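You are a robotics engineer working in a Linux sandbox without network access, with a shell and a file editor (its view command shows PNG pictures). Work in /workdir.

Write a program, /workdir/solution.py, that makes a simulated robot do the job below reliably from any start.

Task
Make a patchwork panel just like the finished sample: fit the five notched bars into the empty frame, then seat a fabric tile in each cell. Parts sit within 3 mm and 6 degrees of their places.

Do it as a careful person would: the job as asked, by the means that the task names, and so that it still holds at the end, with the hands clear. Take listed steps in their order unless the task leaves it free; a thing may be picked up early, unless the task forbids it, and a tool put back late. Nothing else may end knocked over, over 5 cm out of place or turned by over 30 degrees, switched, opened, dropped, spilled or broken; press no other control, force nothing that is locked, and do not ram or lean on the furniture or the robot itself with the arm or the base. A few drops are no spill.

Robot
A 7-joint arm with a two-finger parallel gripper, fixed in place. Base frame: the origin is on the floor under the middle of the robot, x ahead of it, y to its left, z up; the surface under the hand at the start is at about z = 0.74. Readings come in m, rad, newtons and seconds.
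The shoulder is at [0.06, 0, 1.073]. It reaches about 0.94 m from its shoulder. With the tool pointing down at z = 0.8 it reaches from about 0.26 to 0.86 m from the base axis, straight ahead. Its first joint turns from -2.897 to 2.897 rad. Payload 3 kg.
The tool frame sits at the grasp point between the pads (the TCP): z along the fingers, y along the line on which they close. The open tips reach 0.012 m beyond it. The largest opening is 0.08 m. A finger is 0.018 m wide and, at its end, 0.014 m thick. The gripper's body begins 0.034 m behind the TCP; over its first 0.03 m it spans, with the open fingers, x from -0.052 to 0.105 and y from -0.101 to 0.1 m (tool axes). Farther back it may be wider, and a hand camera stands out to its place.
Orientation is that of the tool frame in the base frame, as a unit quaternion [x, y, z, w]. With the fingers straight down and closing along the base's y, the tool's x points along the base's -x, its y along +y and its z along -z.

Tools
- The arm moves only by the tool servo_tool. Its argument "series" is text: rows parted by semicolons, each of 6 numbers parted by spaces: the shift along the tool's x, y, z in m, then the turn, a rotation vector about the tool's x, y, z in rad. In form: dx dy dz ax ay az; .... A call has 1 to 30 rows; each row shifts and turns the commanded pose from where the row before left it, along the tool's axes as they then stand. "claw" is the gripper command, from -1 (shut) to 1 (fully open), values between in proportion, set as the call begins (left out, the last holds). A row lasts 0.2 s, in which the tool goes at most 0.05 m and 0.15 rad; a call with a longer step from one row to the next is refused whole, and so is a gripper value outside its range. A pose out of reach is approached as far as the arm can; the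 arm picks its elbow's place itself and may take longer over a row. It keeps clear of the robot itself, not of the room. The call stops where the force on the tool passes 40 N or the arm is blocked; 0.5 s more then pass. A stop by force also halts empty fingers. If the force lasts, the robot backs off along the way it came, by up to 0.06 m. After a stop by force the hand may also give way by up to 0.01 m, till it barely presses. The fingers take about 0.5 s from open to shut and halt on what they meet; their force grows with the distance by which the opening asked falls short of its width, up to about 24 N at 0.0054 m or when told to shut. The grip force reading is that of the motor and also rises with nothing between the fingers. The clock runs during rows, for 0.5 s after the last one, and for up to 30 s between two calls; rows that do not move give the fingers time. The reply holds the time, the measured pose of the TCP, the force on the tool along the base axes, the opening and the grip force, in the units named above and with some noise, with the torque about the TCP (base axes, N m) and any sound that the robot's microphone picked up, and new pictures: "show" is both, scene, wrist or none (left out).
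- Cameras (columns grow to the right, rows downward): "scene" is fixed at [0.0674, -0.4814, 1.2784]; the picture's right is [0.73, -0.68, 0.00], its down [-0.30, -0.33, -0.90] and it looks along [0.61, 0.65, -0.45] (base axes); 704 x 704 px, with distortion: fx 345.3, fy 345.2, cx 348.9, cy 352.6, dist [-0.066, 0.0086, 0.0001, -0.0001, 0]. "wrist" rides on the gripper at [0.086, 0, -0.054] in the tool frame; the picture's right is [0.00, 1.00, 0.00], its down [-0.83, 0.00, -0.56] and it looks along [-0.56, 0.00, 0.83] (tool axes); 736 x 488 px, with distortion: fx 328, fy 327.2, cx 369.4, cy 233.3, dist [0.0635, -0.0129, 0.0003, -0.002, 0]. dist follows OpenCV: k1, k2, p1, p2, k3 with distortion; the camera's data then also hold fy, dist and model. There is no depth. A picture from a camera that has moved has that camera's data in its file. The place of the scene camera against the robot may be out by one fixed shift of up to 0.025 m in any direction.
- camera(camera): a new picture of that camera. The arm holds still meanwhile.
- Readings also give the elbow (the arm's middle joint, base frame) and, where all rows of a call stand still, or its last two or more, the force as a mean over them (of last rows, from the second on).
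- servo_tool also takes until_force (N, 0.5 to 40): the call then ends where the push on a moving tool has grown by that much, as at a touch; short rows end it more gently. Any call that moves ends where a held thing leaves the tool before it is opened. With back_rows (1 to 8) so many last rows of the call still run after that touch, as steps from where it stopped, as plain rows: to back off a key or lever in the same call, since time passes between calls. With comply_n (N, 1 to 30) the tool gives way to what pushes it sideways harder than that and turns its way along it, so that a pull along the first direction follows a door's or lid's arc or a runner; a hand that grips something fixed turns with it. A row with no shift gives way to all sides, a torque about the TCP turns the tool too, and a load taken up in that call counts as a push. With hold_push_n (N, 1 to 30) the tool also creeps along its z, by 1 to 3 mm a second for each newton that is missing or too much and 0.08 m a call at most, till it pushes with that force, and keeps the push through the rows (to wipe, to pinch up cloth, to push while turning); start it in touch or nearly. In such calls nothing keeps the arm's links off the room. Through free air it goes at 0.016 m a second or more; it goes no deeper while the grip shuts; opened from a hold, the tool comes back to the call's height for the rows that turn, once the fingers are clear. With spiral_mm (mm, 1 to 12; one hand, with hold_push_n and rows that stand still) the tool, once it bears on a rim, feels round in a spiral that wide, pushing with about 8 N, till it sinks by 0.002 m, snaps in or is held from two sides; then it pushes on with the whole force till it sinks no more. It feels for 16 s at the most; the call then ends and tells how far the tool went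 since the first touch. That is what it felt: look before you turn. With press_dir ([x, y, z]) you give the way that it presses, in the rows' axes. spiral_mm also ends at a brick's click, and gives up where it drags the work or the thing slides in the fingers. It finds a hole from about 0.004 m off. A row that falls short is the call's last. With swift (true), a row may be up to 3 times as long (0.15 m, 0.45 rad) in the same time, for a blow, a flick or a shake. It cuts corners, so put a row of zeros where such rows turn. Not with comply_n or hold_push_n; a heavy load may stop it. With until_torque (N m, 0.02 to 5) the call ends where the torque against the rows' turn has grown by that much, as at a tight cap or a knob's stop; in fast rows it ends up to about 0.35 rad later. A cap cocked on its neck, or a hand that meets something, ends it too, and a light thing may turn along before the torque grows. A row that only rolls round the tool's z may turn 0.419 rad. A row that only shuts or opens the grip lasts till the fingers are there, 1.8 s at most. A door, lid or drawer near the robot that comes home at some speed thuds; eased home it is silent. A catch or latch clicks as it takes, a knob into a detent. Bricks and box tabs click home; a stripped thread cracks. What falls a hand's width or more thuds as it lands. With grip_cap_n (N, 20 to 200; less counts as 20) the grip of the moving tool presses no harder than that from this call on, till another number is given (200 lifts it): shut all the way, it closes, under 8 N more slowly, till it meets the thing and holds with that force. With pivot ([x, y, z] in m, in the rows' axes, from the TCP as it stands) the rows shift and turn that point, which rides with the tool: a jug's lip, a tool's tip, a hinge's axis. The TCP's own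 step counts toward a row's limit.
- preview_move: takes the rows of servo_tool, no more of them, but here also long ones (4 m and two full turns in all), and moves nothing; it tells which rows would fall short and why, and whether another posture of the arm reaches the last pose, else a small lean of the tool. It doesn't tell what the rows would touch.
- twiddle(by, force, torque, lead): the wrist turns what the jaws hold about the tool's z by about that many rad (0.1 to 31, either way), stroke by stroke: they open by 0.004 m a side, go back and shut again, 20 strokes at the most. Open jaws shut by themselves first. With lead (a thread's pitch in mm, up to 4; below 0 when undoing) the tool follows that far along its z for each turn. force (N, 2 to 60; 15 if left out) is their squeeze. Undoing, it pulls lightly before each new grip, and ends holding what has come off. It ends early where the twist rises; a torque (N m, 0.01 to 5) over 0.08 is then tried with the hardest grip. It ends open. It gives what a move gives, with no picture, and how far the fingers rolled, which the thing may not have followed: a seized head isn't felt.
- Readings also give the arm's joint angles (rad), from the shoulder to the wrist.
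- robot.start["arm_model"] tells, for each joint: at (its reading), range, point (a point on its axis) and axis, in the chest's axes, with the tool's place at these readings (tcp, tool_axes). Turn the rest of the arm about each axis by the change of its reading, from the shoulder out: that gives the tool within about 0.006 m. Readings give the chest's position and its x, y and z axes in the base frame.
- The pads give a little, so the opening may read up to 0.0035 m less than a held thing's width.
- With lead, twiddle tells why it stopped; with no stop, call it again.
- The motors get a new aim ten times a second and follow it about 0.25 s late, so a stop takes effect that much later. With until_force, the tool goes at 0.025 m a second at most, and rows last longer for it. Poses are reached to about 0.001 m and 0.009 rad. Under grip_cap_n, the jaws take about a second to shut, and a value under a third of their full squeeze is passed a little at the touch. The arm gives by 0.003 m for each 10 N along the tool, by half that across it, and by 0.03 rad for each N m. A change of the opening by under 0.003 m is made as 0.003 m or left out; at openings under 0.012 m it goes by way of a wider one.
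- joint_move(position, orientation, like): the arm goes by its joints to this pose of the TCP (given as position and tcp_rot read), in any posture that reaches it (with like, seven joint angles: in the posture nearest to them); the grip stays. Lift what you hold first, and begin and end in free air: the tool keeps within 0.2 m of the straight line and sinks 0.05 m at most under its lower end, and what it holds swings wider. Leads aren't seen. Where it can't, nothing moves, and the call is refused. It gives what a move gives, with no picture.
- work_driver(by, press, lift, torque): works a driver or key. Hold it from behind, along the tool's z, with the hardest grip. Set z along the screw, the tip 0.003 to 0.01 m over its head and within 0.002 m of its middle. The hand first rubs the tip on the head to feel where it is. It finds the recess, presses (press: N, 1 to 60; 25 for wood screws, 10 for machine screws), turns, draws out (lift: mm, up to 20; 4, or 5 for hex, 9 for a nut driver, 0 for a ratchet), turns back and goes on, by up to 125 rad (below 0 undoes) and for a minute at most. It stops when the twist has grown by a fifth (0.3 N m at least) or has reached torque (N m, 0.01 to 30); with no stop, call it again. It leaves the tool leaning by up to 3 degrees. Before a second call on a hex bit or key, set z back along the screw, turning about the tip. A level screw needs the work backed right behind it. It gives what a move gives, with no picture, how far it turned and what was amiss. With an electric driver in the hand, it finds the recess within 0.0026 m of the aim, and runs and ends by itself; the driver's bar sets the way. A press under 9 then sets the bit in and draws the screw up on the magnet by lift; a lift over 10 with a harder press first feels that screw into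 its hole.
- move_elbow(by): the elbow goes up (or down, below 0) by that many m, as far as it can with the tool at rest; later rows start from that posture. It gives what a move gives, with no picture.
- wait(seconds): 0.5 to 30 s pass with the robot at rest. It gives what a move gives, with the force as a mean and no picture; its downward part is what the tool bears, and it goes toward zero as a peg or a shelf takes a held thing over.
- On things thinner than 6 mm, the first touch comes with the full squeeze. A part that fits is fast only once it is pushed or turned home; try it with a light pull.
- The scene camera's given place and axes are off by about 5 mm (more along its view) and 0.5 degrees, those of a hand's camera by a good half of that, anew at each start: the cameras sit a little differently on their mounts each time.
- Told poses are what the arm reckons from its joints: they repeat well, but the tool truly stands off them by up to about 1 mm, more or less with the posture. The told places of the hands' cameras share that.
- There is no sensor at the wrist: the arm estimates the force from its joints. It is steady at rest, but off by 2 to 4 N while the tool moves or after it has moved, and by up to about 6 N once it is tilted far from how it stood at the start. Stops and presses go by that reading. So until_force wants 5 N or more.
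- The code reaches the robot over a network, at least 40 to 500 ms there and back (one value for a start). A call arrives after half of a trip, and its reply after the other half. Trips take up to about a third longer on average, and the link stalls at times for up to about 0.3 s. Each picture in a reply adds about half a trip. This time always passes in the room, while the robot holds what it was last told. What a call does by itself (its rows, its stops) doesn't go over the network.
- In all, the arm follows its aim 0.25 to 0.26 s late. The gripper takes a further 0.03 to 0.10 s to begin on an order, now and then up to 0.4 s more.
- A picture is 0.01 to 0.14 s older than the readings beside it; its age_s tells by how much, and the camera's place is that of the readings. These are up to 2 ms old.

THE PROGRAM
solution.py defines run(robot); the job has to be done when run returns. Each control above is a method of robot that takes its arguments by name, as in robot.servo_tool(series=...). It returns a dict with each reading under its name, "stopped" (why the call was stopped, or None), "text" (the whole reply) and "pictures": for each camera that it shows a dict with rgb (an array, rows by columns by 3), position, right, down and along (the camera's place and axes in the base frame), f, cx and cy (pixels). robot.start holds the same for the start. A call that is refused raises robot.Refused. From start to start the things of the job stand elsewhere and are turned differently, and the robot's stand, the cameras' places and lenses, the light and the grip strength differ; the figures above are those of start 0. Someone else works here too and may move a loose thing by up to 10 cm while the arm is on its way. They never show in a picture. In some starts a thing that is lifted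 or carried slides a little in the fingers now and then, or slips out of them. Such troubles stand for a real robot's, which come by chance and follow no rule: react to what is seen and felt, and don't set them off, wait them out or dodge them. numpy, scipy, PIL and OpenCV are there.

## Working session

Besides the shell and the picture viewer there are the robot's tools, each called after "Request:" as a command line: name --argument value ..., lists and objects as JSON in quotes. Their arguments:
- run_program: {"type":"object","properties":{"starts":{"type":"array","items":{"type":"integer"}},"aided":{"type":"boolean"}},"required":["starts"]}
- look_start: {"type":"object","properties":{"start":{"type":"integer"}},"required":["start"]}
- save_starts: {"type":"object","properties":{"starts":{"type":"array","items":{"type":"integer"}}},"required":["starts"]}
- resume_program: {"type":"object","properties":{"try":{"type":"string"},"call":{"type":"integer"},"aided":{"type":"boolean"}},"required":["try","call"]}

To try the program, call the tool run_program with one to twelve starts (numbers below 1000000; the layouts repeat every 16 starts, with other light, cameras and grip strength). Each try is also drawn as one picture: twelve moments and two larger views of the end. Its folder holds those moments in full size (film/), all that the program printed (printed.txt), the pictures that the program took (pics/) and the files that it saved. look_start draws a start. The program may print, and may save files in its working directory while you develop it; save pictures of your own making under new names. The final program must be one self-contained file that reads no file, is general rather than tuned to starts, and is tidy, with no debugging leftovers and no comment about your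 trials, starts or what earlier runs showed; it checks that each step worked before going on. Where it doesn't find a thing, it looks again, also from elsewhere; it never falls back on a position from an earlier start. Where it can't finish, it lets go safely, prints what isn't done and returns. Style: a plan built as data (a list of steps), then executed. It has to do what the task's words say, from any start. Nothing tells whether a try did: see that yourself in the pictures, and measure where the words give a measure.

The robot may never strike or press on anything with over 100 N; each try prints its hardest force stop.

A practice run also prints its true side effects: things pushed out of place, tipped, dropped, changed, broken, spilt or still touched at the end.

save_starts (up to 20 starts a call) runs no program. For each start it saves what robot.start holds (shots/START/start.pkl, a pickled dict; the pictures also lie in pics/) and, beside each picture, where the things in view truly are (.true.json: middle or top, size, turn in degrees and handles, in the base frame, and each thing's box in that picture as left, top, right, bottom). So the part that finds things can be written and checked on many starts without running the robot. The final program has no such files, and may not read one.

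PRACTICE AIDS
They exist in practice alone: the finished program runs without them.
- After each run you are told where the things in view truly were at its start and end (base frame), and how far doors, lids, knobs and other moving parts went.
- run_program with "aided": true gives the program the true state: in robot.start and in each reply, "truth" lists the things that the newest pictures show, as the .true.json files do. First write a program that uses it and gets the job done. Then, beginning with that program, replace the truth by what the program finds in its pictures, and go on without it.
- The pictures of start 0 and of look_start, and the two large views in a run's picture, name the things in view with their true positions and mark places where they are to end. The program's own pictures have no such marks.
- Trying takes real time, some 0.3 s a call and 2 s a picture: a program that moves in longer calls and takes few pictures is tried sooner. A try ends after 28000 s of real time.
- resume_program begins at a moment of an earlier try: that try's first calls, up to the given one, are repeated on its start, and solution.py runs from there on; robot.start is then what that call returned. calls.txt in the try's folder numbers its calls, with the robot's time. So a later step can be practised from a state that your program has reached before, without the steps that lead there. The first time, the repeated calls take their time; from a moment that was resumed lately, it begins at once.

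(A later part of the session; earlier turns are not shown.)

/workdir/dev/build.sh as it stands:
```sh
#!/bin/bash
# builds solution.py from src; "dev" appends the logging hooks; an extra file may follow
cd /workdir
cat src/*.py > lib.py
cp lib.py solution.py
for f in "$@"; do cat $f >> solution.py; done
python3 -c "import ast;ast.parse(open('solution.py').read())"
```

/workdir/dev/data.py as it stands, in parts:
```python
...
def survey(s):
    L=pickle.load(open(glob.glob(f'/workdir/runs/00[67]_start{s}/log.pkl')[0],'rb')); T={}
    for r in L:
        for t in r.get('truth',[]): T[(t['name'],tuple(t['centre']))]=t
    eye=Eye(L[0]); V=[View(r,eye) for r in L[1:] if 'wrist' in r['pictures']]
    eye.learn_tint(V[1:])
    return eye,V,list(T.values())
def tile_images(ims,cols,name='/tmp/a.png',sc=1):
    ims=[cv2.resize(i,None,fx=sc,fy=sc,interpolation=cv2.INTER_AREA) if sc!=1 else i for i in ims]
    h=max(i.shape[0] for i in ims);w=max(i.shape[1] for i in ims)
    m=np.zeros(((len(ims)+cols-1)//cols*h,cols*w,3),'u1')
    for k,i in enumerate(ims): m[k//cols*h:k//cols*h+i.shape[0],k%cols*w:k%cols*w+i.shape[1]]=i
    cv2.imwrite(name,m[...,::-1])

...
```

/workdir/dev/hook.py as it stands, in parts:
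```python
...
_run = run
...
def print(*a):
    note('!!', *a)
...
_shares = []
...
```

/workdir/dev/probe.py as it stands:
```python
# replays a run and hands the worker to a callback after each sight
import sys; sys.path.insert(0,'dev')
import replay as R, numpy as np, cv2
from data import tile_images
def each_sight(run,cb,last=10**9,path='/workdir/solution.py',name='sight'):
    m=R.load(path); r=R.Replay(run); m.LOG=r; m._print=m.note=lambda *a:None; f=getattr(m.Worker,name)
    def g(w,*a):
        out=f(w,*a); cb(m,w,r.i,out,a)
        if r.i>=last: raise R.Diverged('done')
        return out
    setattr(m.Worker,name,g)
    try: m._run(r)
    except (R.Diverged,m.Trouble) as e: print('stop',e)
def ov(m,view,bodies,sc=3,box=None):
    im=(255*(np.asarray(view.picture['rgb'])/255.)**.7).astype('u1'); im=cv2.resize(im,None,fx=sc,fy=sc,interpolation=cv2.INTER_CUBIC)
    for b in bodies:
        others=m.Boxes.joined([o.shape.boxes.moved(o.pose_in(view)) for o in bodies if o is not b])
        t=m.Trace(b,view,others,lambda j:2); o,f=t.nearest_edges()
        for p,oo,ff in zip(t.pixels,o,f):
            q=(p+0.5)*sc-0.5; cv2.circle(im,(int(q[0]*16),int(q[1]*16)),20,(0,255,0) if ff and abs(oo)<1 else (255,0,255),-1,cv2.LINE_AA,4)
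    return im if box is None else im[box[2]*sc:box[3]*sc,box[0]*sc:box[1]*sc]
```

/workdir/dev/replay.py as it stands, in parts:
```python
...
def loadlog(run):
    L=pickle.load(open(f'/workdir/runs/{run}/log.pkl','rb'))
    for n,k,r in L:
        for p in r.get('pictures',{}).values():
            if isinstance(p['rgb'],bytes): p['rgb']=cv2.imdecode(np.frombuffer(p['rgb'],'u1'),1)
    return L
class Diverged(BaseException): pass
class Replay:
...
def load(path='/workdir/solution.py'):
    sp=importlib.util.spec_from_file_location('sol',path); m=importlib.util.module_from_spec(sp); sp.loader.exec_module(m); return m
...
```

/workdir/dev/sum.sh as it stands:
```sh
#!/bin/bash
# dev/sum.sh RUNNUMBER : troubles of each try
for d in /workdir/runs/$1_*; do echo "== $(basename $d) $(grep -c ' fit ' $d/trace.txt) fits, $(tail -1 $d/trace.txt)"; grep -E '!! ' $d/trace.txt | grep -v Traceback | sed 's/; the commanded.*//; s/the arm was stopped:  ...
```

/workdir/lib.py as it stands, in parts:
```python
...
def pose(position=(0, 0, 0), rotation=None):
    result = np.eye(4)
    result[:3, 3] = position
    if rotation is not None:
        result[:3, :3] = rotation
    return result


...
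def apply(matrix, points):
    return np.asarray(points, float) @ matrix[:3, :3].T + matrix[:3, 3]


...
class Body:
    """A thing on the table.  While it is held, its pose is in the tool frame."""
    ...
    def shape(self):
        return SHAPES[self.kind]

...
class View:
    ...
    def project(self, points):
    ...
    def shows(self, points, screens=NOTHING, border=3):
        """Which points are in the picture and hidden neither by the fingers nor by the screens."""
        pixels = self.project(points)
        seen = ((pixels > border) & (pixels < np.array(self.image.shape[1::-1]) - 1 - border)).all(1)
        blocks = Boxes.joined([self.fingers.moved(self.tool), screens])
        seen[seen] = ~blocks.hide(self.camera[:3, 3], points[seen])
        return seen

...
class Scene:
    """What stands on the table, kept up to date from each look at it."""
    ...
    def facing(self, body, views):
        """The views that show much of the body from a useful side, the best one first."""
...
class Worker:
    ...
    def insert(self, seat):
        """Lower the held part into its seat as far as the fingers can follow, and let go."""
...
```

Request:
run_program --starts '[0,29,17,19,20,21]'

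```text
start 0: the program ran to its end; ended at 1207 s after 694 calls; force stops 0; side effects: panel tile2 is still touched; picture: runs/016_start0/film.png
truly, at the start (base frame, m): empty panel frame middle [0.671, 0.052, 0.752], turned -84.0 degrees; long lattice bar middle [0.767, 0.216, 0.747], turned -1.0 degrees; long lattice bar middle [0.724, 0.381, 0.762], turned -92.0 degrees; short lattice bar middle [0.684, 0.383, 0.762], turned -92.0 degrees; short lattice bar middle [0.644, 0.384, 0.762], turned -92.0 degrees; short lattice bar middle [0.604, 0.386, 0.762], turned -92.0 degrees; red fabric tile middle [0.512, -0.323, 0.752], turned -147.0 degrees; two-colour fabric tile middle [0.483, -0.127, 0.752], turned 163.0 degrees; two-colour fabric tile middle [0.648, -0.149, 0.752], turned 127.0 degrees; red fabric tile middle [0.537, -0.215, 0.752], turned -29.0 degrees; yellow fabric tile middle [0.408, 0.3, 0.752], turned 22.0 degrees; blue fabric tile middle [0.865, -0.121, 0.752], turned -108.0 degrees; blue fabric tile middle [0.43, 0.406, 0.752], turned -1.0 degrees; yellow fabric tile middle [0.338, -0.085, 0.752], turned -165.0 degrees; red fabric tile middle [0.468, -0.011, 0.752], turned -57.0 degrees; two-colour fabric tile middle [0.502, 0.194, 0.752], turned 130.0 degrees
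truly, at the end (base frame, m): empty panel frame middle [0.671, 0.054, 0.752], turned -85.0 degrees; long lattice bar middle [0.643, 0.051, 0.757], turned -85.0 degrees; long lattice bar middle [0.7, 0.056, 0.757], turned -85.0 degrees; short lattice bar middle [0.677, -0.003, 0.757], turned -175.0 degrees; short lattice bar middle [0.671, 0.053, 0.757], turned -175.0 degrees; short lattice bar middle [0.666, 0.111, 0.757], turned 5.0 degrees; red fabric tile middle [0.512, -0.323, 0.752], turned -147.0 degrees; two-colour fabric tile middle [0.616, 0.019, 0.762], turned -175.0 degrees; two-colour fabric tile middle [0.611, 0.082, 0.78], turned 95.0 degrees; red fabric tile middle [0.721, 0.144, 0.762], turned 5.0 degrees; yellow fabric tile middle [0.408, 0.3, 0.752], turned 22.0 degrees; blue fabric tile middle [0.865, -0.121, 0.752], turned -108.0 degrees; blue fabric tile middle [0.43, 0.406, 0.752], turned -1.0 degrees; yellow fabric tile middle [0.338, -0.085, 0.752], turned -165.0 degrees; red fabric tile middle [0.606, 0.134, 0.762], turned -85.0 degrees; two-colour fabric tile middle [0.73, 0.03, 0.762], turned -85.0 degrees
e Trouble(f"gave up on: {name}")
<run_path>.Trouble: gave up on: two-colour tile in row 1, column 2

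start 29: the program ran to its end; ended at 450 s after 250 calls; force stops 0; side effects: none; picture: runs/016_start29/film.png
truly, at the start (base frame, m): empty panel frame middle [0.628, 0.028, 0.752], turned 162.0 degrees; long lattice bar middle [0.74, 0.322, 0.762], turned -85.0 degrees; long lattice bar middle [0.701, 0.318, 0.762], turned -85.0 degrees; short lattice bar middle [0.661, 0.315, 0.762], turned -85.0 degrees; short lattice bar middle [0.621, 0.311, 0.762], turned -85.0 degrees; short lattice bar middle [0.581, 0.308, 0.762], turned -85.0 degrees; red fabric tile middle [0.779, -0.233, 0.752], turned -57.0 degrees; two-colour fabric tile middle [0.664, -0.171, 0.752], turned -122.0 degrees; two-colour fabric tile middle [0.566, -0.206, 0.752], turned -96.0 degrees; red fabric tile middle [0.695, -0.297, 0.752], turned 122.0 degrees; yellow fabric tile middle [0.385, 0.383, 0.752], turned 32.0 degrees; blue fabric tile middle [0.692, -0.403, 0.752], turned -5.0 degrees; blue fabric tile middle [0.604, 0.48, 0.752], turned 116.0 degrees; yellow fabric tile middle [0.41, -0.354, 0.752], turned 98.0 degrees; red fabric tile middle [0.611, -0.352, 0.752], turned 54.0 degrees; two-colour fabric tile middle [0.615, -0.278, 0.752], turned -87.0 degrees
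truly, at the end (base frame, m): empty panel frame middle [0.628, 0.028, 0.752], turned 162.0 degrees; long lattice bar middle [0.637, 0.055, 0.757], turned -18.0 degrees; long lattice bar middle [0.619, 0.001, 0.757], turned -18.0 degrees; short lattice bar middle [0.628, 0.028, 0.757], turned -108.0 degrees; short lattice bar middle [0.631, 0.264, 0.766], turned -89.0 degrees; short lattice bar middle [0.574, 0.046, 0.757], turned -108.0 degrees; red fabric tile middle [0.779, -0.233, 0.752], turned -57.0 degrees; two-colour fabric tile middle [0.664, -0.171, 0.752], turned -122.0 degrees; two-colour fabric tile middle [0.566, -0.206, 0.752], turned -96.0 degrees; red fabric tile middle [0.695, -0.297, 0.752], turned 122.0 degrees; yellow fabric tile middle [0.385, 0.383, 0.752], turned 32.0 degrees; blue fabric tile middle [0.692, -0.403, 0.752], turned -5.0 degrees; blue fabric tile middle [0.604, 0.48, 0.752], turned 116.0 degrees; yellow fabric tile middle [0.41, -0.354, 0.752], turned 98.0 degrees; red fabric tile middle [0.611, -0.352, 0.752], turned 54.0 degrees; two-colour fabric tile middle [0.615, -0.278, 0.752], turned -87.0 degrees
48, in persist
    raise Trouble(f"gave up on: {name}")
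<run_path>.Trouble: gave up on: short bar 3

start 17: the program ran to its end; ended at 1678 s after 976 calls; force stops 0; side effects: none; picture: runs/016_start17/film.png
truly, at the start (base frame, m): empty panel frame middle [0.634, 0.037, 0.752], turned -92.0 degrees; long lattice bar middle [0.795, 0.338, 0.751], turned -149.0 degrees; long lattice bar middle [0.675, 0.319, 0.762], turned -90.0 degrees; short lattice bar middle [0.635, 0.319, 0.762], turned -90.0 degrees; short lattice bar middle [0.595, 0.319, 0.762], turned -90.0 degrees; short lattice bar middle [0.555, 0.318, 0.762], turned -90.0 degrees; red fabric tile middle [0.494, -0.374, 0.752], turned 96.0 degrees; two-colour fabric tile middle [0.701, -0.306, 0.752], turned 151.0 degrees; two-colour fabric tile middle [0.571, -0.258, 0.752], turned -146.0 degrees; red fabric tile middle [0.901, -0.165, 0.752], turned -8.0 degrees; yellow fabric tile middle [0.591, 0.45, 0.752], turned 97.0 degrees; blue fabric tile middle [0.473, -0.14, 0.752], turned 139.0 degrees; blue fabric tile middle [0.379, 0.241, 0.752], turned 96.0 degrees; yellow fabric tile middle [0.3, -0.135, 0.752], turned 95.0 degrees; red fabric tile middle [0.788, -0.108, 0.752], turned -13.0 degrees; two-colour fabric tile middle [0.723, -0.208, 0.752], turned 111.0 degrees
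truly, at the end (base frame, m):

start 19: the program ran to its end; ended at 1453 s after 837 calls; force stops 0; side effects: panel tile3 is still touched; picture: runs/016_start19/film.png
truly, at the start (base frame, m): empty panel frame middle [0.663, 0.109, 0.752], turned 0.0 degrees; long lattice bar middle [0.725, 0.366, 0.762], turned -85.0 degrees; long lattice bar middle [0.768, 0.379, 0.747], turned 104.0 degrees; short lattice bar middle [0.645, 0.36, 0.762], turned -85.0 degrees; short lattice bar middle [0.605, 0.357, 0.762], turned -85.0 degrees; short lattice bar middle [0.566, 0.354, 0.762], turned -85.0 degrees; red fabric tile middle [0.668, -0.099, 0.752], turned 33.0 degrees; two-colour fabric tile middle [0.469, -0.072, 0.752], turned 47.0 degrees; two-colour fabric tile middle [0.721, -0.179, 0.752], turned 161.0 degrees; red fabric tile middle [0.836, -0.221, 0.752], turned -159.0 degrees; yellow fabric tile middle [0.476, 0.196, 0.752], turned -105.0 degrees; blue fabric tile middle [0.799, -0.377, 0.752], turned 4.0 degrees; blue fabric tile middle [0.52, 0.526, 0.752], turned -24.0 degrees; yellow fabric tile middle [0.737, -0.29, 0.752], turned 174.0 degrees; red fabric tile middle [0.445, -0.247, 0.752], turned 70.0 degrees; two-colour fabric tile middle [0.555, -0.059, 0.752], turned -134.0 degrees
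truly, at the end (base frame, m): empty panel frame middle [0.661, 0.108, 0.752], turned -1.0 degrees; long lattice bar middle [0.66, 0.08, 0.757], turned -1.0 degrees; long lattice bar middle [0.661, 0.136, 0.757], turned 179.0 degrees; short lattice bar middle [0.718, 0.107, 0.757], turned -90.0 degrees; short lattice bar middle [0.661, 0.108, 0.757], turned -91.0 degrees; short lattice bar middle [0.603, 0.109, 0.757], turned -91.0 degrees; red fabric tile middle [0.746, 0.05, 0.762], turned -1.0 degrees; two-colour fabric tile middle [0.631, 0.051, 0.762], turned 179.0 degrees; two-colour fabric tile middle [0.632, 0.166, 0.762], turned 89.0 degrees; red fabric tile middle [0.75, 0.165, 0.779], turned 180.0 degrees; yellow fabric tile middle [0.462, 0.186, 0.752], turned -115.0 degrees; blue fabric tile middle [0.799, -0.377, 0.752], turned 4.0 degrees; blue fabric tile middle [0.52, 0.526, 0.752], turned -24.0 degrees; yellow fabric tile middle [0.737, -0.29, 0.752], turned 174.0 degrees; red fabric tile middle [0.574, 0.052, 0.762], turned 89.0 degrees; two-colour fabric tile middle [0.689, 0.051, 0.762], turned -91.0 degrees
   raise Trouble(f"gave up on: {name}")
<run_path>.Trouble: gave up on: red tile in row 3, column 4

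start 20: the program ran to its end; ended at 250 s after 95 calls; force stops 0; side effects: none; picture: runs/016_start20/film.png
truly, at the start (base frame, m): empty panel frame middle [0.66, 0.02, 0.752], turned -90.0 degrees; long lattice bar middle [0.794, 0.319, 0.762], turned -98.0 degrees; long lattice bar middle [0.86, 0.335, 0.747], turned 64.0 degrees; short lattice bar middle [0.715, 0.33, 0.762], turned -98.0 degrees; short lattice bar middle [0.676, 0.336, 0.762], turned -98.0 degrees; short lattice bar middle [0.636, 0.342, 0.762], turned -98.0 degrees; red fabric tile middle [0.362, -0.209, 0.752], turned -74.0 degrees; two-colour fabric tile middle [0.82, -0.421, 0.752], turned 26.0 degrees; two-colour fabric tile middle [0.657, -0.346, 0.752], turned -4.0 degrees; red fabric tile middle [0.544, -0.367, 0.752], turned -160.0 degrees; yellow fabric tile middle [0.42, 0.236, 0.752], turned -83.0 degrees; blue fabric tile middle [0.49, 0.011, 0.752], turned -77.0 degrees; blue fabric tile middle [0.574, 0.512, 0.752], turned -82.0 degrees; yellow fabric tile middle [0.441, -0.151, 0.752], turned -30.0 degrees; red fabric tile middle [0.62, -0.157, 0.752], turned -48.0 degrees; two-colour fabric tile middle [0.643, -0.259, 0.752], turned 128.0 degrees
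truly, at the end (base frame, m): empty panel frame middle [0.66, 0.02, 0.752], turned -90.0 degrees; long lattice bar middle [0.632, 0.02, 0.757], turned -90.0 degrees; long lattice bar middle [0.86, 0.335, 0.747], turned 64.0 degrees; short lattice bar middle [0.715, 0.33, 0.762], turned -98.0 degrees; short lattice bar middle [0.676, 0.336, 0.762], turned -98.0 degrees; short lattice bar middle [0.636, 0.342, 0.762], turned -98.0 degrees; red fabric tile middle [0.362, -0.209, 0.752], turned -74.0 degrees; two-colour fabric tile middle [0.82, -0.421, 0.752], turned 26.0 degrees; two-colour fabric tile middle [0.657, -0.346, 0.752], turned -4.0 degrees; red fabric tile middle [0.544, -0.367, 0.752], turned -160.0 degrees; yellow fabric tile middle [0.42, 0.236, 0.752], turned -83.0 degrees; blue fabric tile middle [0.49, 0.011, 0.752], turned -77.0 degrees; blue fabric tile middle [0.574, 0.512, 0.752], turned -82.0 degrees; yellow fabric tile middle [0.441, -0.151, 0.752], turned -30.0 degrees; red fabric tile middle [0.62, -0.157, 0.752], turned -48.0 degrees; two-colour fabric tile middle [0.643, -0.259, 0.752], turned 128.0 degrees
348, in persist
    raise Trouble(f"gave up on: {name}")
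<run_path>.Trouble: gave up on: long bar 2

start 21: the program ran to its end; ended at 173 s after 73 calls; force stops 0; side effects: none; picture: runs/016_start21/film.png
truly, at the start (base frame, m): empty panel frame middle [0.664, 0.087, 0.752], turned -96.0 degrees; long lattice bar middle [0.817, 0.423, 0.747], turned 100.0 degrees; long lattice bar middle [0.697, 0.356, 0.762], turned -116.0 degrees; short lattice bar middle [0.661, 0.374, 0.762], turned -116.0 degrees; short lattice bar middle [0.625, 0.392, 0.762], turned -116.0 degrees; short lattice bar middle [0.59, 0.409, 0.762], turned -116.0 degrees; red fabric tile middle [0.694, -0.195, 0.752], turned 1.0 degrees; two-colour fabric tile middle [0.843, -0.252, 0.752], turned 165.0 degrees; two-colour fabric tile middle [0.764, -0.129, 0.752], turned 6.0 degrees; red fabric tile middle [0.603, -0.303, 0.752], turned -107.0 degrees; yellow fabric tile middle [0.488, 0.407, 0.752], turned 70.0 degrees; blue fabric tile middle [0.669, -0.428, 0.752], turned 91.0 degrees; blue fabric tile middle [0.453, 0.048, 0.752], turned -85.0 degrees; yellow fabric tile middle [0.298, -0.22, 0.752], turned 159.0 degrees; red fabric tile middle [0.475, -0.099, 0.752], turned -156.0 degrees; two-colour fabric tile middle [0.455, -0.31, 0.752], turned 101.0 degrees
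truly, at the end (base frame, m): empty panel frame middle [0.664, 0.087, 0.752], turned -96.0 degrees; long lattice bar middle [0.817, 0.423, 0.747], turned 100.0 degrees; long lattice bar middle [0.692, 0.084, 0.757], turned -96.0 degrees; short lattice bar middle [0.661, 0.374, 0.762], turned -116.0 degrees; short lattice bar middle [0.625, 0.392, 0.762], turned -116.0 degrees; short lattice bar middle [0.59, 0.409, 0.762], turned -116.0 degrees; red fabric tile middle [0.694, -0.195, 0.752], turned 1.0 degrees; two-colour fabric tile middle [0.843, -0.252, 0.752], turned 165.0 degrees; two-colour fabric tile middle [0.764, -0.129, 0.752], turned 6.0 degrees; red fabric tile middle [0.603, -0.303, 0.752], turned -107.0 degrees; yellow fabric tile middle [0.488, 0.407, 0.752], turned 70.0 degrees; blue fabric tile middle [0.669, -0.428, 0.752], turned 91.0 degrees; blue fabric tile middle [0.453, 0.048, 0.752], turned -85.0 degrees; yellow fabric tile middle [0.298, -0.22, 0.752], turned 159.0 degrees; red fabric tile middle [0.475, -0.099, 0.752], turned -156.0 degrees; two-colour fabric tile middle [0.455, -0.31, 0.752], turned 101.0 degrees
348, in persist
    raise Trouble(f"gave up on: {name}")
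<run_path>.Trouble: gave up on: long bar 2
```

```bash
cd /workdir && dev/sum.sh 016 14; for s in 0 17 19; do echo; grep -h "press ->" runs/016_start$s/trace.txt | awk '{printf "%s ", $4}'; done; echo; grep -A22 -m1 " fit red" runs/016_start17/trace.txt | cut -c1-140
```

```text
== 016_start0 16 fits,  694 END clock 1207.0 cpu 48
 144 !! short bar 1: the part does not go in
 268 !! short bar 2: the part does not go in
 505 !! two-colour tile in row 1, column 2: the part does not go in
 587 !! two-colour tile in row 1, column 2: the part does not go in
 630 !! two-colour tile in row 1, column 2: stopped in row 3: the force on the tool changed by as much as was asked
 661 !! two-colour tile in row 1, column 2: stopped in row 5: the force on the tool changed by as much as was asked
 694 !! two-colour tile in row 1, column 2: stopped in row 6: the force on the tool changed by as much as was asked
== 016_start17 24 fits,  976 END clock 1677.5 cpu 79
 240 !! red tile in row 3, column 1: stopped in row 9: the force on the tool changed by as much as was asked
 434 !! two-colour tile in row 1, column 2: stopped in row 9: the force on the tool changed by as much as was asked
 499 !! two-colour tile in row 1, column 2: the part does not go in
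 562 !! two-colour tile in row 1, column 2: the part does not go in
 605 !! two-colour tile in row 1, column 2: stopped in row 6: the force on the tool changed by as much as was asked
 699 !! two-colour tile in row 3, column 2: stopped in row 10: the force on the tool changed by as much as was asked
 793 !! red tile in row 3, column 4: no such part is in sight
== 016_start19 22 fits,  837 END clock 1453.0 cpu 58
 107 !! short bar 1: the part is not where it was
 137 !! short bar 2: no such part is in sight
 236 !! short bar 3: the part does not go in
 342 !! two-colour tile in row 1, column 3: stopped in row 4: the force on the tool changed by as much as was asked
 566 !! red tile in row 1, column 4: the part does not go in
 637 !! red tile in row 3, column 4: stopped in row 7: the force on the tool changed by as much as was asked
 668 !! red tile in row 3, column 4: stopped in row 6: the force on the tool changed by as much as was asked
 731 !! red tile in row 3, column 4: the part does not go in
 773 !! red tile in row 3, column 4: stopped in row 6: the force on the tool changed by as much as was asked
 837 !! red tile in row 3, column 4: the part does not go in
== 016_start20 6 fits,   95 END clock 249.9 cpu 11
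  75 !! long bar 2: the part is not where it was
  80 !! long bar 2: the part is not where it was
  85 !! long bar 2: the part is not where it was
  90 !! long bar 2: the part is not where it was
  95 !! long bar 2: the part is not where it was
== 016_start21 6 fits,   73 END clock 172.7 cpu 11
  53 !! long bar 2: the part is not where it was
  58 !! long bar 2: the part is not where it was
  63 !! long bar 2: the part is not where it was
  68 !! long bar 2: the part is not where it was
  73 !! long bar 2: the part is not where it was
== 016_start29 10 fits,  250 END clock 449.9 cpu 22
 121 !! short bar 2: stopped in row 6: the held thing left the tool
 176 !! short bar 3: no such part is in sight
 195 !! short bar 3: no such part is in sight
 214 !! short bar 3: no such part is in sight
 232 !! short bar 3: no such part is in sight
 250 !! short bar 3: no such part is in sight

0.0 0.0 -0.1 0.1 0.0 0.3 0.4 0.2 0.2 
0.4 0.1 0.1 0.2 0.1 0.5 0.5 0.6 0.6 0.5 0.4 0.5 0.4 0.6 0.4 0.5 0.3 
-0.3 -0.2 -0.2 -0.4 -0.5 0.1 -0.1 -0.2 -0.1 -0.1 -0.1 -0.4 
 183 fit red
 183  pick red(0.403 -0.025 0.740 27) grip([ 0.  0. 20.] o64 s0 l0)
 194   measure_held -> 0.97 w47.2 [-0.1 -0.1 0.7 | -0 0 -0]
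 194  insert
 196   sight -> 0.86 0.86 [0.2 -1.0 40.2 | 2 1 5] hand [-0.0 0.1 -0.1 | -0 -0 -0] F[-0.3, -0.8, 0.2]
 198   sight -> 0.93 0.92 [0.5 -0.1 16.6 | 5 2 -7] hand [-0.0 0.1 -0.1 | 2 -0 -1] F[-0.9, -0.9, 0.4]
 200   sight -> 0.92 0.94 [0.4 0.3 17.2 | -2 -4 2] hand [-0.0 0.1 -0.1 | 2 -0 -1] F[-0.5, -1.0, -1.1]
 202   sight -> 0.89 0.95 [0.2 3.2 8.1 | 17 -4 0] hand [-0.1 3.4 0.2 | 21 -0 -2] F[-0.7, -0.7, 1.1]
 204   sight -> 0.97 0.89 [-0.1 0.1 18.7 | 2 -4 3] hand [-0.0 0.2 -0.1 | 6 -1 -2] F[-1.2, 0.5, -1.6]
 206   sight -> 0.57 0.92 [0.2 2.9 8.5 | 19 -5 1] hand [-0.1 3.4 -0.0 | 23 -1 -2] F[0.3, -1.6, 0.9]
 206   let_go 0.05
 212   STOP stopped in row 11: touch [-0.7, 0.9, 2.5] 0.0
 213  press -> 0.5
 213 fit red
 213  pick red(0.494 -0.374 0.740 6) grip([ 0.  0. 20.] o64 s0 l0)
 225   measure_held -> 0.98 w47.2 [-0.2 -0.2 0.5 | 1 1 -4]
 225  insert
 228   sight -> 0.93 0.83 [0.4 0.1 36.8 | 0 2 -6] hand [0.0 0.1 -3.7 | 3 -0 1] F[0.3, -1.7, -0.1]
 230   sight -> 0.98 0.75 [-0.3 -0.5 17.4 | 2 3 8] hand [0.0 0.0 -3.6 | 5 -0 2] F[0.1, -0.3, 1.9]
 232   sight -> 0.98 0.79 [-0.3 -0.5 17.5 | 2 2 8] hand [0.0 -0.0 -3.6 | 5 -1 2] F[0.1, -0.2, 1.8]
 234   sight -> 0.92 0.76 [0.3 -3.9 17.5 | 84 -4 -1] hand [-0.1 -4.0 -2.4 | 80 -0 1] F[-0.7, -1.1, 1.3]
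 236   STOP stopped in row 4: touch [0.0, 0.9, 0.8] 0.0472
 237   sight -> 0.91 0.72 [0.2 -2.9 17.1 | 83 -2 -2] hand [-0.3 -5.8 -2.0 | 133 -0 -1] F[-0.7, -0.1, 1.2]
```

```bash
cd /workdir && awk '$1>=105 && $1<=150' runs/016_start0/trace.txt | cut -c1-140; echo; awk '$1>=100 && $1<=112' runs/016_start19/trace.txt | cut -c1-140;  awk '$1>=192 && $1<=240' runs/016_start19/trace.txt | cut -c1-140
```

```text
 112   measure_held -> 0.90 w7.4 [-0.0 -0.2 -0.2 | -0 13 -2]
 112  insert
 114   sight -> 0.95 0.90 [1.3 -0.2 40.5 | 1 -6 2] hand [0.0 0.0 0.0 | 0 -11 2] F[0.1, -0.1, 0.5]
 116   sight -> 1.00 0.85 [0.5 -0.3 17.9 | 1 -7 2] hand [-0.0 0.0 0.1 | 0 -11 2] F[0.9, 1.0, 2.8]
 118   sight -> 1.00 0.82 [-0.2 0.3 16.9 | 1 5 -7] hand [-0.0 0.0 0.1 | 0 -11 2] F[0.9, 0.8, 2.8]
 120   sight -> 1.00 0.84 [-0.1 0.2 16.8 | -5 0 2] hand [-0.0 0.0 0.1 | 0 -11 2] F[0.7, 0.4, 1.6]
 121   STOP stopped in row 9: touch [0.5, 0.7, 2.8] 0.0074
 122   sight -> 1.00 0.74 [-0.1 0.1 5.7 | -5 0 1] hand [-0.0 0.0 0.2 | 0 -10 2] F[0.4, 0.9, 2.7]
 124   sight -> 1.00 0.81 [0.1 0.0 18.6 | -5 1 2] hand [-0.0 0.0 0.1 | 0 -10 2] F[0.5, -0.6, -0.5]
 126   sight -> 1.00 0.75 [0.1 -0.0 2.8 | 0 42 1] hand [0.0 0.0 0.4 | -0 37 3] F[-2.6, -0.2, 6.1]
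 128   sight -> 1.00 0.82 [0.0 -0.0 20.4 | -0 46 2] hand [0.0 0.0 0.5 | -0 36 3] F[2.2, 0.6, 0.3]
 130   sight -> 1.00 0.85 [-1.0 0.3 17.2 | 3 2 -6] hand [0.0 0.0 0.5 | -0 36 3] F[2.2, 1.7, 1.9]
 132   sight -> 1.00 0.82 [0.8 0.0 17.2 | -2 -2 3] hand [0.0 0.0 0.6 | -0 37 3] F[1.5, 1.8, 1.7]
 134   sight -> 1.00 0.77 [0.8 0.1 17.2 | -2 -3 3] hand [0.0 0.0 0.6 | -0 37 3] F[1.4, 1.9, 1.6]
 136   STOP stopped in row 9: touch [-1.5, 0.7, 2.2] 0.0074
 137   sight -> 1.00 0.78 [-0.5 -0.4 7.7 | -3 67 -1] hand [0.0 0.0 0.8 | 0 97 5] F[-1.2, 0.6, 1.2]
 139   sight -> 1.00 0.86 [-0.4 -0.0 24.8 | 2 65 -0] hand [0.1 0.0 1.0 | -0 101 4] F[1.2, 0.7, -1.7]
 141   sight -> 1.00 0.85 [-0.2 -0.1 16.6 | -1 6 -0] hand [0.1 0.0 1.1 | -0 102 4] F[1.0, 0.3, 1.8]
 142   STOP stopped in row 9: touch [0.6, -0.6, 2.1] 0.0074
 143   sight -> 0.97 0.82 [1.0 -0.0 7.1 | -3 63 -3] hand [0.0 0.0 0.8 | -0 160 4] F[2.1, -0.4, 1.9]
 144 !! short bar 1: the part does not go in
 144 recover
 145  take_stock
 147   update gone two-colour(0.647 -0.149 0.740 -54) new
 147   survey

 103   STOP stopped in row 11: touch [-0.3, -1.7, 1.4] 0.0
 104  press -> -0.2
 104 fit short
 104  pick short(0.565 0.355 0.755 -85) grip([ 5. -0. 15.] o24 s0 l0)
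 107   update gone rack(0.644 0.360 0.740 -85) short(0.565 0.355 0.755 -85) short(0.604 0.357 0.755 -85) short(0.644 0.361 0.755 -85) red(0.
 107 !! short bar 1: the part is not where it was
 107 recover
 107  take_stock
 109   update gone new short(0.474 0.271 0.755 -61) short(0.549 0.304 0.755 -61) red(0.472 0.411 0.740 -44)
 109 fit short
 109  pick short(0.474 0.271 0.755 -61) grip([ 5. -0. 15.] o24 s0 l0)
 112   update gone short(0.511 0.290 0.755 -60) short(0.549 0.304 0.755 -61) new
 194   measure_held -> 0.93 w7.5 [-0.4 -0.3 2.2 | 0 32 0]
 194  insert
 196   sight -> 0.87 0.86 [-2.9 -0.1 39.9 | 9 -41 -1] hand [-2.9 -0.0 -0.4 | 0 -35 -1] F[-0.4, -1.4, 1.3]
 198   sight -> 0.94 0.75 [1.7 -0.2 17.0 | -0 -2 -2] hand [-0.8 0.0 -0.6 | 0 -39 -2] F[-0.6, -1.0, 0.2]
 200   sight -> 0.94 0.72 [1.9 0.0 16.8 | -1 -6 -2] hand [0.8 0.0 -0.7 | 0 -43 -2] F[-0.7, -0.9, 0.7]
 202   sight -> 0.94 0.74 [-1.2 0.8 16.7 | -6 1 -3] hand [-1.6 0.0 -1.0 | 0 -45 -2] F[-0.6, -0.5, 0.2]
 204   STOP stopped in row 7: touch [-0.5, -0.3, 0.1] 0.0075
 205   sight -> 0.94 0.76 [1.2 1.4 12.6 | 2 -8 0] hand [0.6 0.0 -0.6 | 0 -52 -4] F[-0.1, -0.4, 1.5]
 207   sight -> 0.94 0.80 [0.9 0.3 18.9 | 1 -14 3] hand [0.6 0.0 -0.9 | 0 -59 -4] F[0.3, -1.8, -0.4]
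 209   sight -> 0.94 0.69 [1.4 -0.0 16.7 | -5 -4 5] hand [2.0 0.0 -0.8 | -0 -58 -3] F[-0.3, -2.1, 0.6]
 211   sight -> 0.94 0.71 [-1.1 -0.0 16.4 | 2 -1 6] hand [0.6 0.0 -1.0 | -0 -62 -3] F[-0.7, -1.5, 0.4]
 213   sight -> 1.00 0.79 [2.3 -0.4 17.6 | 2 -2 -5] hand [2.5 0.0 -0.9 | -0 -60 -3] F[-1.0, -0.8, 0.4]
 215   STOP stopped in row 8: touch [-0.6, -0.5, 1.7] 0.0075
 216   sight -> 1.00 0.74 [1.6 0.3 12.6 | -3 -18 -10] hand [2.5 -0.0 -0.6 | -0 -78 -4] F[-0.7, -1.0, 1.3]
 218   sight -> 1.00 0.74 [0.7 0.2 19.6 | -2 -18 -11] hand [2.5 0.0 -1.0 | -0 -81 -4] F[0.1, -2.5, -1.1]
 220   sight -> 1.00 0.73 [-0.0 -0.1 16.7 | 1 -1 13] hand [2.5 0.0 -0.9 | -0 -81 -3] F[-0.3, -1.9, 0.4]
 222   sight -> 1.00 0.74 [0.3 -0.0 17.0 | 2 -3 -3] hand [2.5 0.0 -0.9 | -0 -81 -3] F[-0.6, -1.8, 0.0]
 224   sight -> 0.94 0.71 [-1.2 0.4 8.2 | 7 -61 -6] hand [1.9 -0.0 0.1 | -0 -135 -3] F[-4.0, -0.5, 12.8]
 226   sight -> 1.00 0.68 [2.2 -0.5 16.9 | 2 -76 -2] hand [4.2 -0.1 -1.1 | -0 -157 -2] F[-1.0, -1.6, -1.3]
 228   sight -> 0.87 0.79 [-4.8 0.1 17.1 | -3 -6 -1] hand [0.0 -0.0 -2.2 | -0 -163 -2] F[-0.3, -1.1, -0.3]
 230   sight -> 1.00 0.80 [3.0 -0.0 17.0 | -3 -0 -2] hand [4.1 -0.0 -1.1 | -0 -157 -2] F[-0.4, -0.9, -0.2]
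 232   sight -> 1.00 0.81 [2.3 0.1 17.2 | 4 6 -1] hand [4.7 -0.0 -0.9 | -0 -156 -2] F[-0.2, -2.0, -0.2]
 234   STOP stopped in row 9: touch [-1.2, -1.5, 2.1] 0.0071
 235   sight -> 1.00 0.81 [6.6 -0.7 12.2 | -1 -25 -4] hand [9.9 -0.1 0.8 | -0 -179 -3] F[0.1, -2.1, 0.9]
 236 !! short bar 3: the part does not go in
 236 recover
 237  take_stock
 237  park
```

```bash
cd /workdir && cat > solution.py <<'E'
import numpy as np
def run(robot):
    def go(rows, **k):
        r = robot.servo_tool(series="; ".join(" ".join("%.5f" % x for x in row) for row in rows), **k)
        print(list(k), r["position"], r["force"], r["clock"], (r["stopped"] or "")[:60])
        return r
    Z = [0] * 6
    go([Z] * 2, claw=-0.55)
    go([[0, 0, -0.004, 0, 0, 0]] * 5)
    go([Z] * 2, claw=-1, show="wrist")
    go([[0, 0, 0.002, 0, 0, 0]] * 10, until_force=9)
    go([[0, 0, 0.002, 0, 0, 0]] * 5, until_force=18)
    a = np.linspace(0, 4 * np.pi, 17); p = np.r_[[[0, 0]], 0.002 * np.c_[np.cos(a), np.sin(a)], [[0, 0]]]
    go([[*d, 0, 0, 0, 0] for d in np.diff(p, axis=0)], hold_push_n=8)
    go([[0, 0, -0.004, 0, 0, 0]] * 5, show="wrist")
    go([[0, 0, 0.002, 0, 0, 0]] * 14, until_force=9)
    go([[0, 0, -0.004, 0, 0, 0]] * 5)
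E
```

```text
(no output)
```

Request:
resume_program --try "016_start0" --call 122

```text
start 0: the program ran to its end; ended at 252 s after 9 calls; force stops 0; side effects: none; picture: runs/017_start0/film.png
truly, at the start (base frame, m): empty panel frame middle [0.671, 0.052, 0.752], turned -84.0 degrees; long lattice bar middle [0.767, 0.216, 0.747], turned -1.0 degrees; long lattice bar middle [0.724, 0.381, 0.762], turned -92.0 degrees; short lattice bar middle [0.684, 0.383, 0.762], turned -92.0 degrees; short lattice bar middle [0.644, 0.384, 0.762], turned -92.0 degrees; short lattice bar middle [0.604, 0.386, 0.762], turned -92.0 degrees; red fabric tile middle [0.512, -0.323, 0.752], turned -147.0 degrees; two-colour fabric tile middle [0.483, -0.127, 0.752], turned 163.0 degrees; two-colour fabric tile middle [0.648, -0.149, 0.752], turned 127.0 degrees; red fabric tile middle [0.537, -0.215, 0.752], turned -29.0 degrees; yellow fabric tile middle [0.408, 0.3, 0.752], turned 22.0 degrees; blue fabric tile middle [0.865, -0.121, 0.752], turned -108.0 degrees; blue fabric tile middle [0.43, 0.406, 0.752], turned -1.0 degrees; yellow fabric tile middle [0.338, -0.085, 0.752], turned -165.0 degrees; red fabric tile middle [0.468, -0.011, 0.752], turned -57.0 degrees; two-colour fabric tile middle [0.502, 0.194, 0.752], turned 130.0 degrees
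truly, at the end (base frame, m): empty panel frame middle [0.671, 0.052, 0.752], turned -84.0 degrees; long lattice bar middle [0.643, 0.049, 0.757], turned -84.0 degrees; long lattice bar middle [0.7, 0.055, 0.757], turned -84.0 degrees; short lattice bar middle [0.684, 0.383, 0.762], turned -92.0 degrees; short lattice bar middle [0.644, 0.384, 0.762], turned -92.0 degrees; short lattice bar middle [0.666, 0.109, 0.757], turned -174.0 degrees; red fabric tile middle [0.512, -0.323, 0.752], turned -147.0 degrees; two-colour fabric tile middle [0.483, -0.127, 0.752], turned 163.0 degrees; two-colour fabric tile middle [0.648, -0.149, 0.752], turned 127.0 degrees; red fabric tile middle [0.537, -0.215, 0.752], turned -29.0 degrees; yellow fabric tile middle [0.408, 0.3, 0.752], turned 22.0 degrees; blue fabric tile middle [0.865, -0.121, 0.752], turned -108.0 degrees; blue fabric tile middle [0.43, 0.406, 0.752], turned -1.0 degrees; yellow fabric tile middle [0.338, -0.085, 0.752], turned -165.0 degrees; red fabric tile middle [0.468, -0.011, 0.752], turned -57.0 degrees; two-colour fabric tile middle [0.502, 0.194, 0.752], turned 130.0 degrees
['claw'] [0.6591, 0.1081, 0.7706] [0.5, 0.8, 3.0] 233.5 
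[] [0.6586, 0.1079, 0.7898] [0.6, 0.1, 0.7] 235.2 
['claw', 'show'] [0.6591, 0.1078, 0.7908] [0.4, 0.2, 0.3] 236.6 
['until_force'] [0.6595, 0.1081, 0.7762] [0.1, 0.7, 2.8] 239.5 stopped in row 10: the force on the tool changed by as much 
['until_force'] [0.6596, 0.1081, 0.7762] [0.2, 0.9, 1.4] 241.3 stopped in row 5: the force on the tool changed by as much a
['hold_push_n'] [0.6598, 0.1082, 0.776] [-1.5, 0.4, 9.4] 245.7 
['show'] [0.6588, 0.1082, 0.7907] [-0.4, 0.6, -0.6] 247.5 
['until_force'] [0.6595, 0.1082, 0.776] [0.2, 1.1, 2.2] 250.5 stopped in row 10: the force on the tool changed by as much 
[] [0.6593, 0.1082, 0.7957] [0.7, 1.6, -1.7] 252.2
```

```bash
cd /workdir && dev/build.sh dev/hook.py && awk '$1>=110 && $1<=194' runs/016_start19/trace.txt | grep -E "pick|update|!!" | cut -c1-200; cat > /tmp/q.py <<'E'
import sys; sys.path.insert(0,'dev')
from probe import *
ims=[]; calls=[int(a) for a in sys.argv[2:]]
def cb(m,w,i,o,a):
    if i in calls: ims.append(ov(m,a[0],[w.held],sc=2,box=(230,510,0,488)))
run=sys.argv[1]
each_sight(run,cb,last=max(calls),path=f'/workdir/runs/{run}/solution.py',name='measure_held')
tile_images(ims,4,sc=0.8)
E
cp /tmp/q.py dev/heldpics.py; python3 dev/heldpics.py 016_start19 194 196 200 213
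```

```text
 112   update gone short(0.511 0.290 0.755 -60) short(0.549 0.304 0.755 -61) new
 137 !! short bar 2: no such part is in sight
 160   update gone new short(0.511 0.290 0.755 -60) short(0.549 0.305 0.755 -60)
 160  pick short(0.511 0.290 0.755 -60) grip([ 5. -0. 15.] o24 s0 l0)
 183  pick short(0.542 0.312 0.755 -61) grip([ 5. -0. 15.] o24 s0 l0)
stop done
```

View /tmp/a.png

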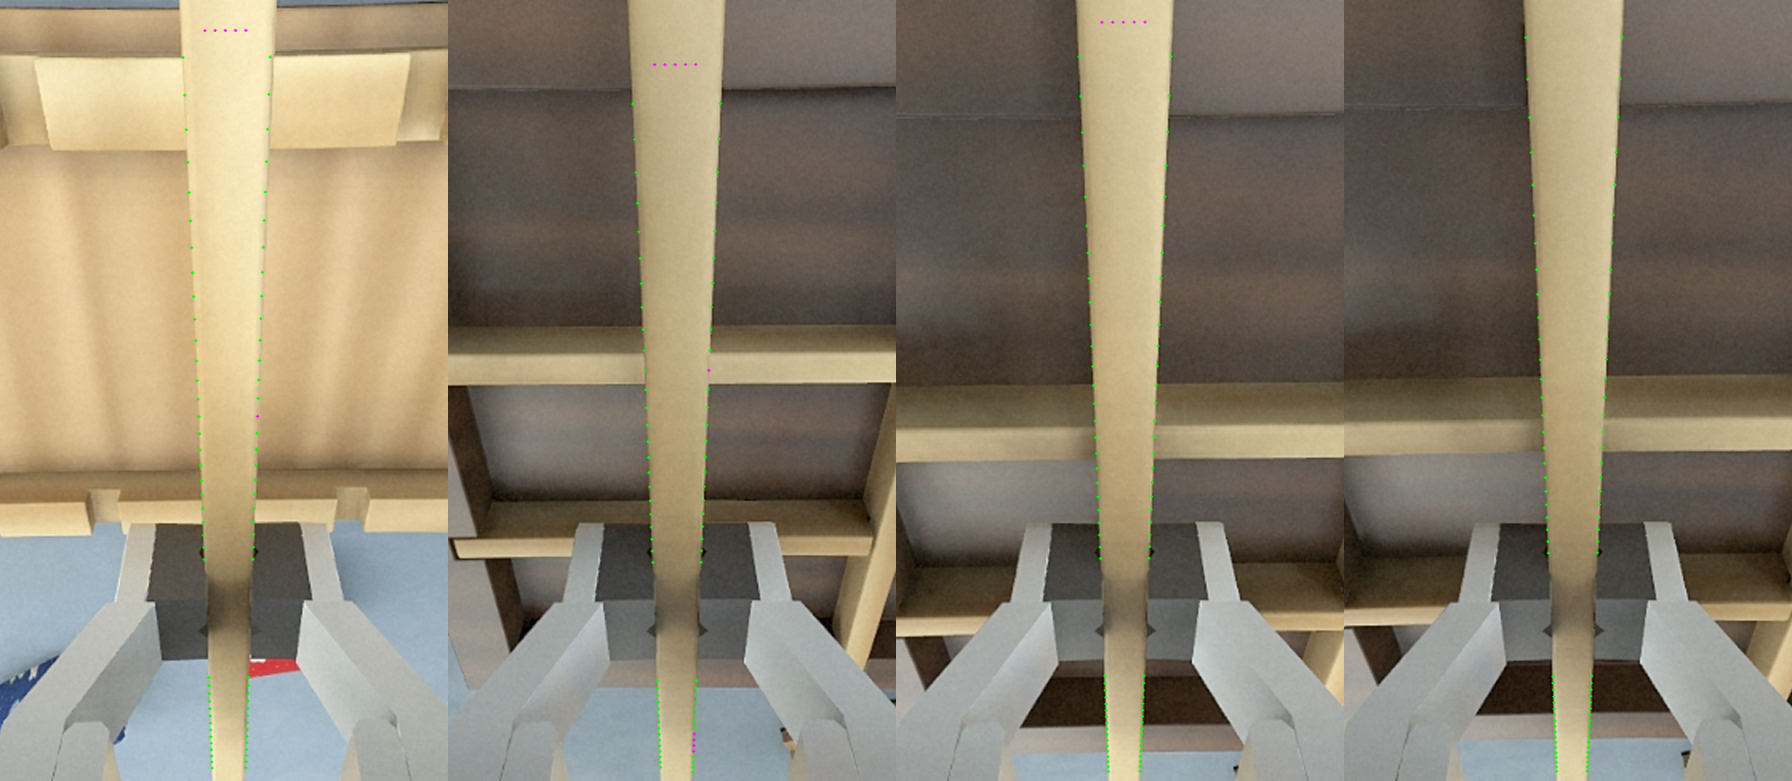

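```bash
cd /workdir && cat > dev/confirms.py <<'E'
import sys; sys.path.insert(0,'dev')
import replay as R, numpy as np, cv2, pickle
from probe import ov
run=sys.argv[1]; last=int(sys.argv[2])
m=R.load(f'/workdir/runs/{run}/solution.py'); r=R.Replay(run); m.LOG=r; m._print=m.note=lambda *a:None
f=m.Scene.confirm; ims=[]
def g(s,body,views):
    if r.i>last: raise R.Diverged()
    old=body.pose; ok=f(s,body,views); vs=s.facing(m.Body(body.kind,old),views)[:1]
    d=np.linalg.norm(body.pose[:3,3]-old[:3,3])
    if vs and (not ok or d>.003):
        v=vs[0]; b=m.Body(body.kind,old); vis=v.shows(m.apply(old,b.shape.point)).mean()
        print(run,r.i,body.kind,ok,'moved %.1f share %.2f vis %.2f'%(d*1000,m._shares[-1][0],vis),len(views))
        im=ov(m,v,[b],sc=1); im=np.ascontiguousarray(im); cv2.putText(im,f'{run[4:]} {r.i} {body.kind}',(5,25),0,.9,(0,255,0),2)
        c=v.project(old[:3,3]).astype(int); cv2.circle(im,tuple(map(int,c)),45,(255,255,0),1); ims.append(im)
    return ok
m.Scene.confirm=g
try: m._run(r)
except (R.Diverged,m.Trouble): pass
pickle.dump(ims,open(f'/tmp/conf_{run}.pkl','wb'))
E
(python3 dev/confirms.py 016_start19 400 & python3 dev/confirms.py 016_start0 300; wait; python3 dev/confirms.py 016_start20 62 & python3 dev/confirms.py 016_start21 54; wait) 2>&1 | sort -s -k1,1; grep -h -A3 "fetch" runs/016_start2[01]/trace.txt | cut -c1-140 | awk '$1<76' | head -12
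```

```text
016_start0 77 short False moved 0.0 share 0.37 vis 0.66 1
016_start0 147 two-colour False moved 0.0 share 0.89 vis 0.67 1
016_start0 165 short True moved 3.3 share 0.55 vis 1.00 8
016_start0 225 short True moved 3.2 share 1.00 vis 0.91 1
016_start19 70 yellow False moved 0.0 share 0.28 vis 1.00 1
016_start19 107 rack False moved 0.0 share 0.08 vis 0.74 1
016_start19 107 short False moved 0.0 share 0.08 vis 1.00 1
016_start19 107 short False moved 0.0 share 0.12 vis 0.75 1
016_start19 107 short False moved 0.0 share 0.00 vis 0.96 1
016_start19 107 red False moved 0.0 share 0.47 vis 0.90 1
016_start19 112 short False moved 0.0 share 0.40 vis 0.75 1
016_start19 112 short False moved 0.0 share 0.37 vis 0.88 1
016_start19 163 short True moved 9.7 share 0.56 vis 0.67 1
016_start19 186 short True moved 6.3 share 0.78 vis 1.00 1
016_start19 247 short True moved 4.9 share 1.00 vis 1.00 1
016_start19 324 two-colour False moved 0.0 share 0.95 vis 0.61 1
016_start19 345 two-colour False moved 0.0 share 0.90 vis 0.53 1
  29  fetch long(0.794 0.319 0.755 82)
  29   pick long(0.794 0.319 0.755 82) grip([ 0.  0. 15.] o24 s0 l-6)
  38    measure_held -> 0.90 w7.6 [0.3 0.1 0.5 | 0 -2 2]
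  38   park
--
  72  fetch long(0.860 0.334 0.740 63)
  72   pick long(0.860 0.334 0.740 63) grip([-34.   0.  17.] o24 s0 l-24)
  75 !! long bar 2: the part is not where it was
  75 recover
--
--
--
```

```bash
cd /workdir && python3 - <<'E'
import sys; sys.path.insert(0,'dev')
from data import *
a=pickle.load(open('/tmp/conf_016_start0.pkl','rb')); b=pickle.load(open('/tmp/conf_016_start19.pkl','rb'))
ims=[a[0],a[1],a[2],a[3],b[0],b[6],b[8]]
for run,i in (('016_start20',75),('016_start21',53)):
    L=loadlog(run); im=(255*(np.asarray(L[i][2]['pictures']['wrist']['rgb'])/255.)**.7).astype('u1'); cv2.putText(im,run,(5,25),0,.9,(0,255,0),2); ims.append(im)
tile_images(ims,3,sc=0.8)
E
```

```text
(no output)
```

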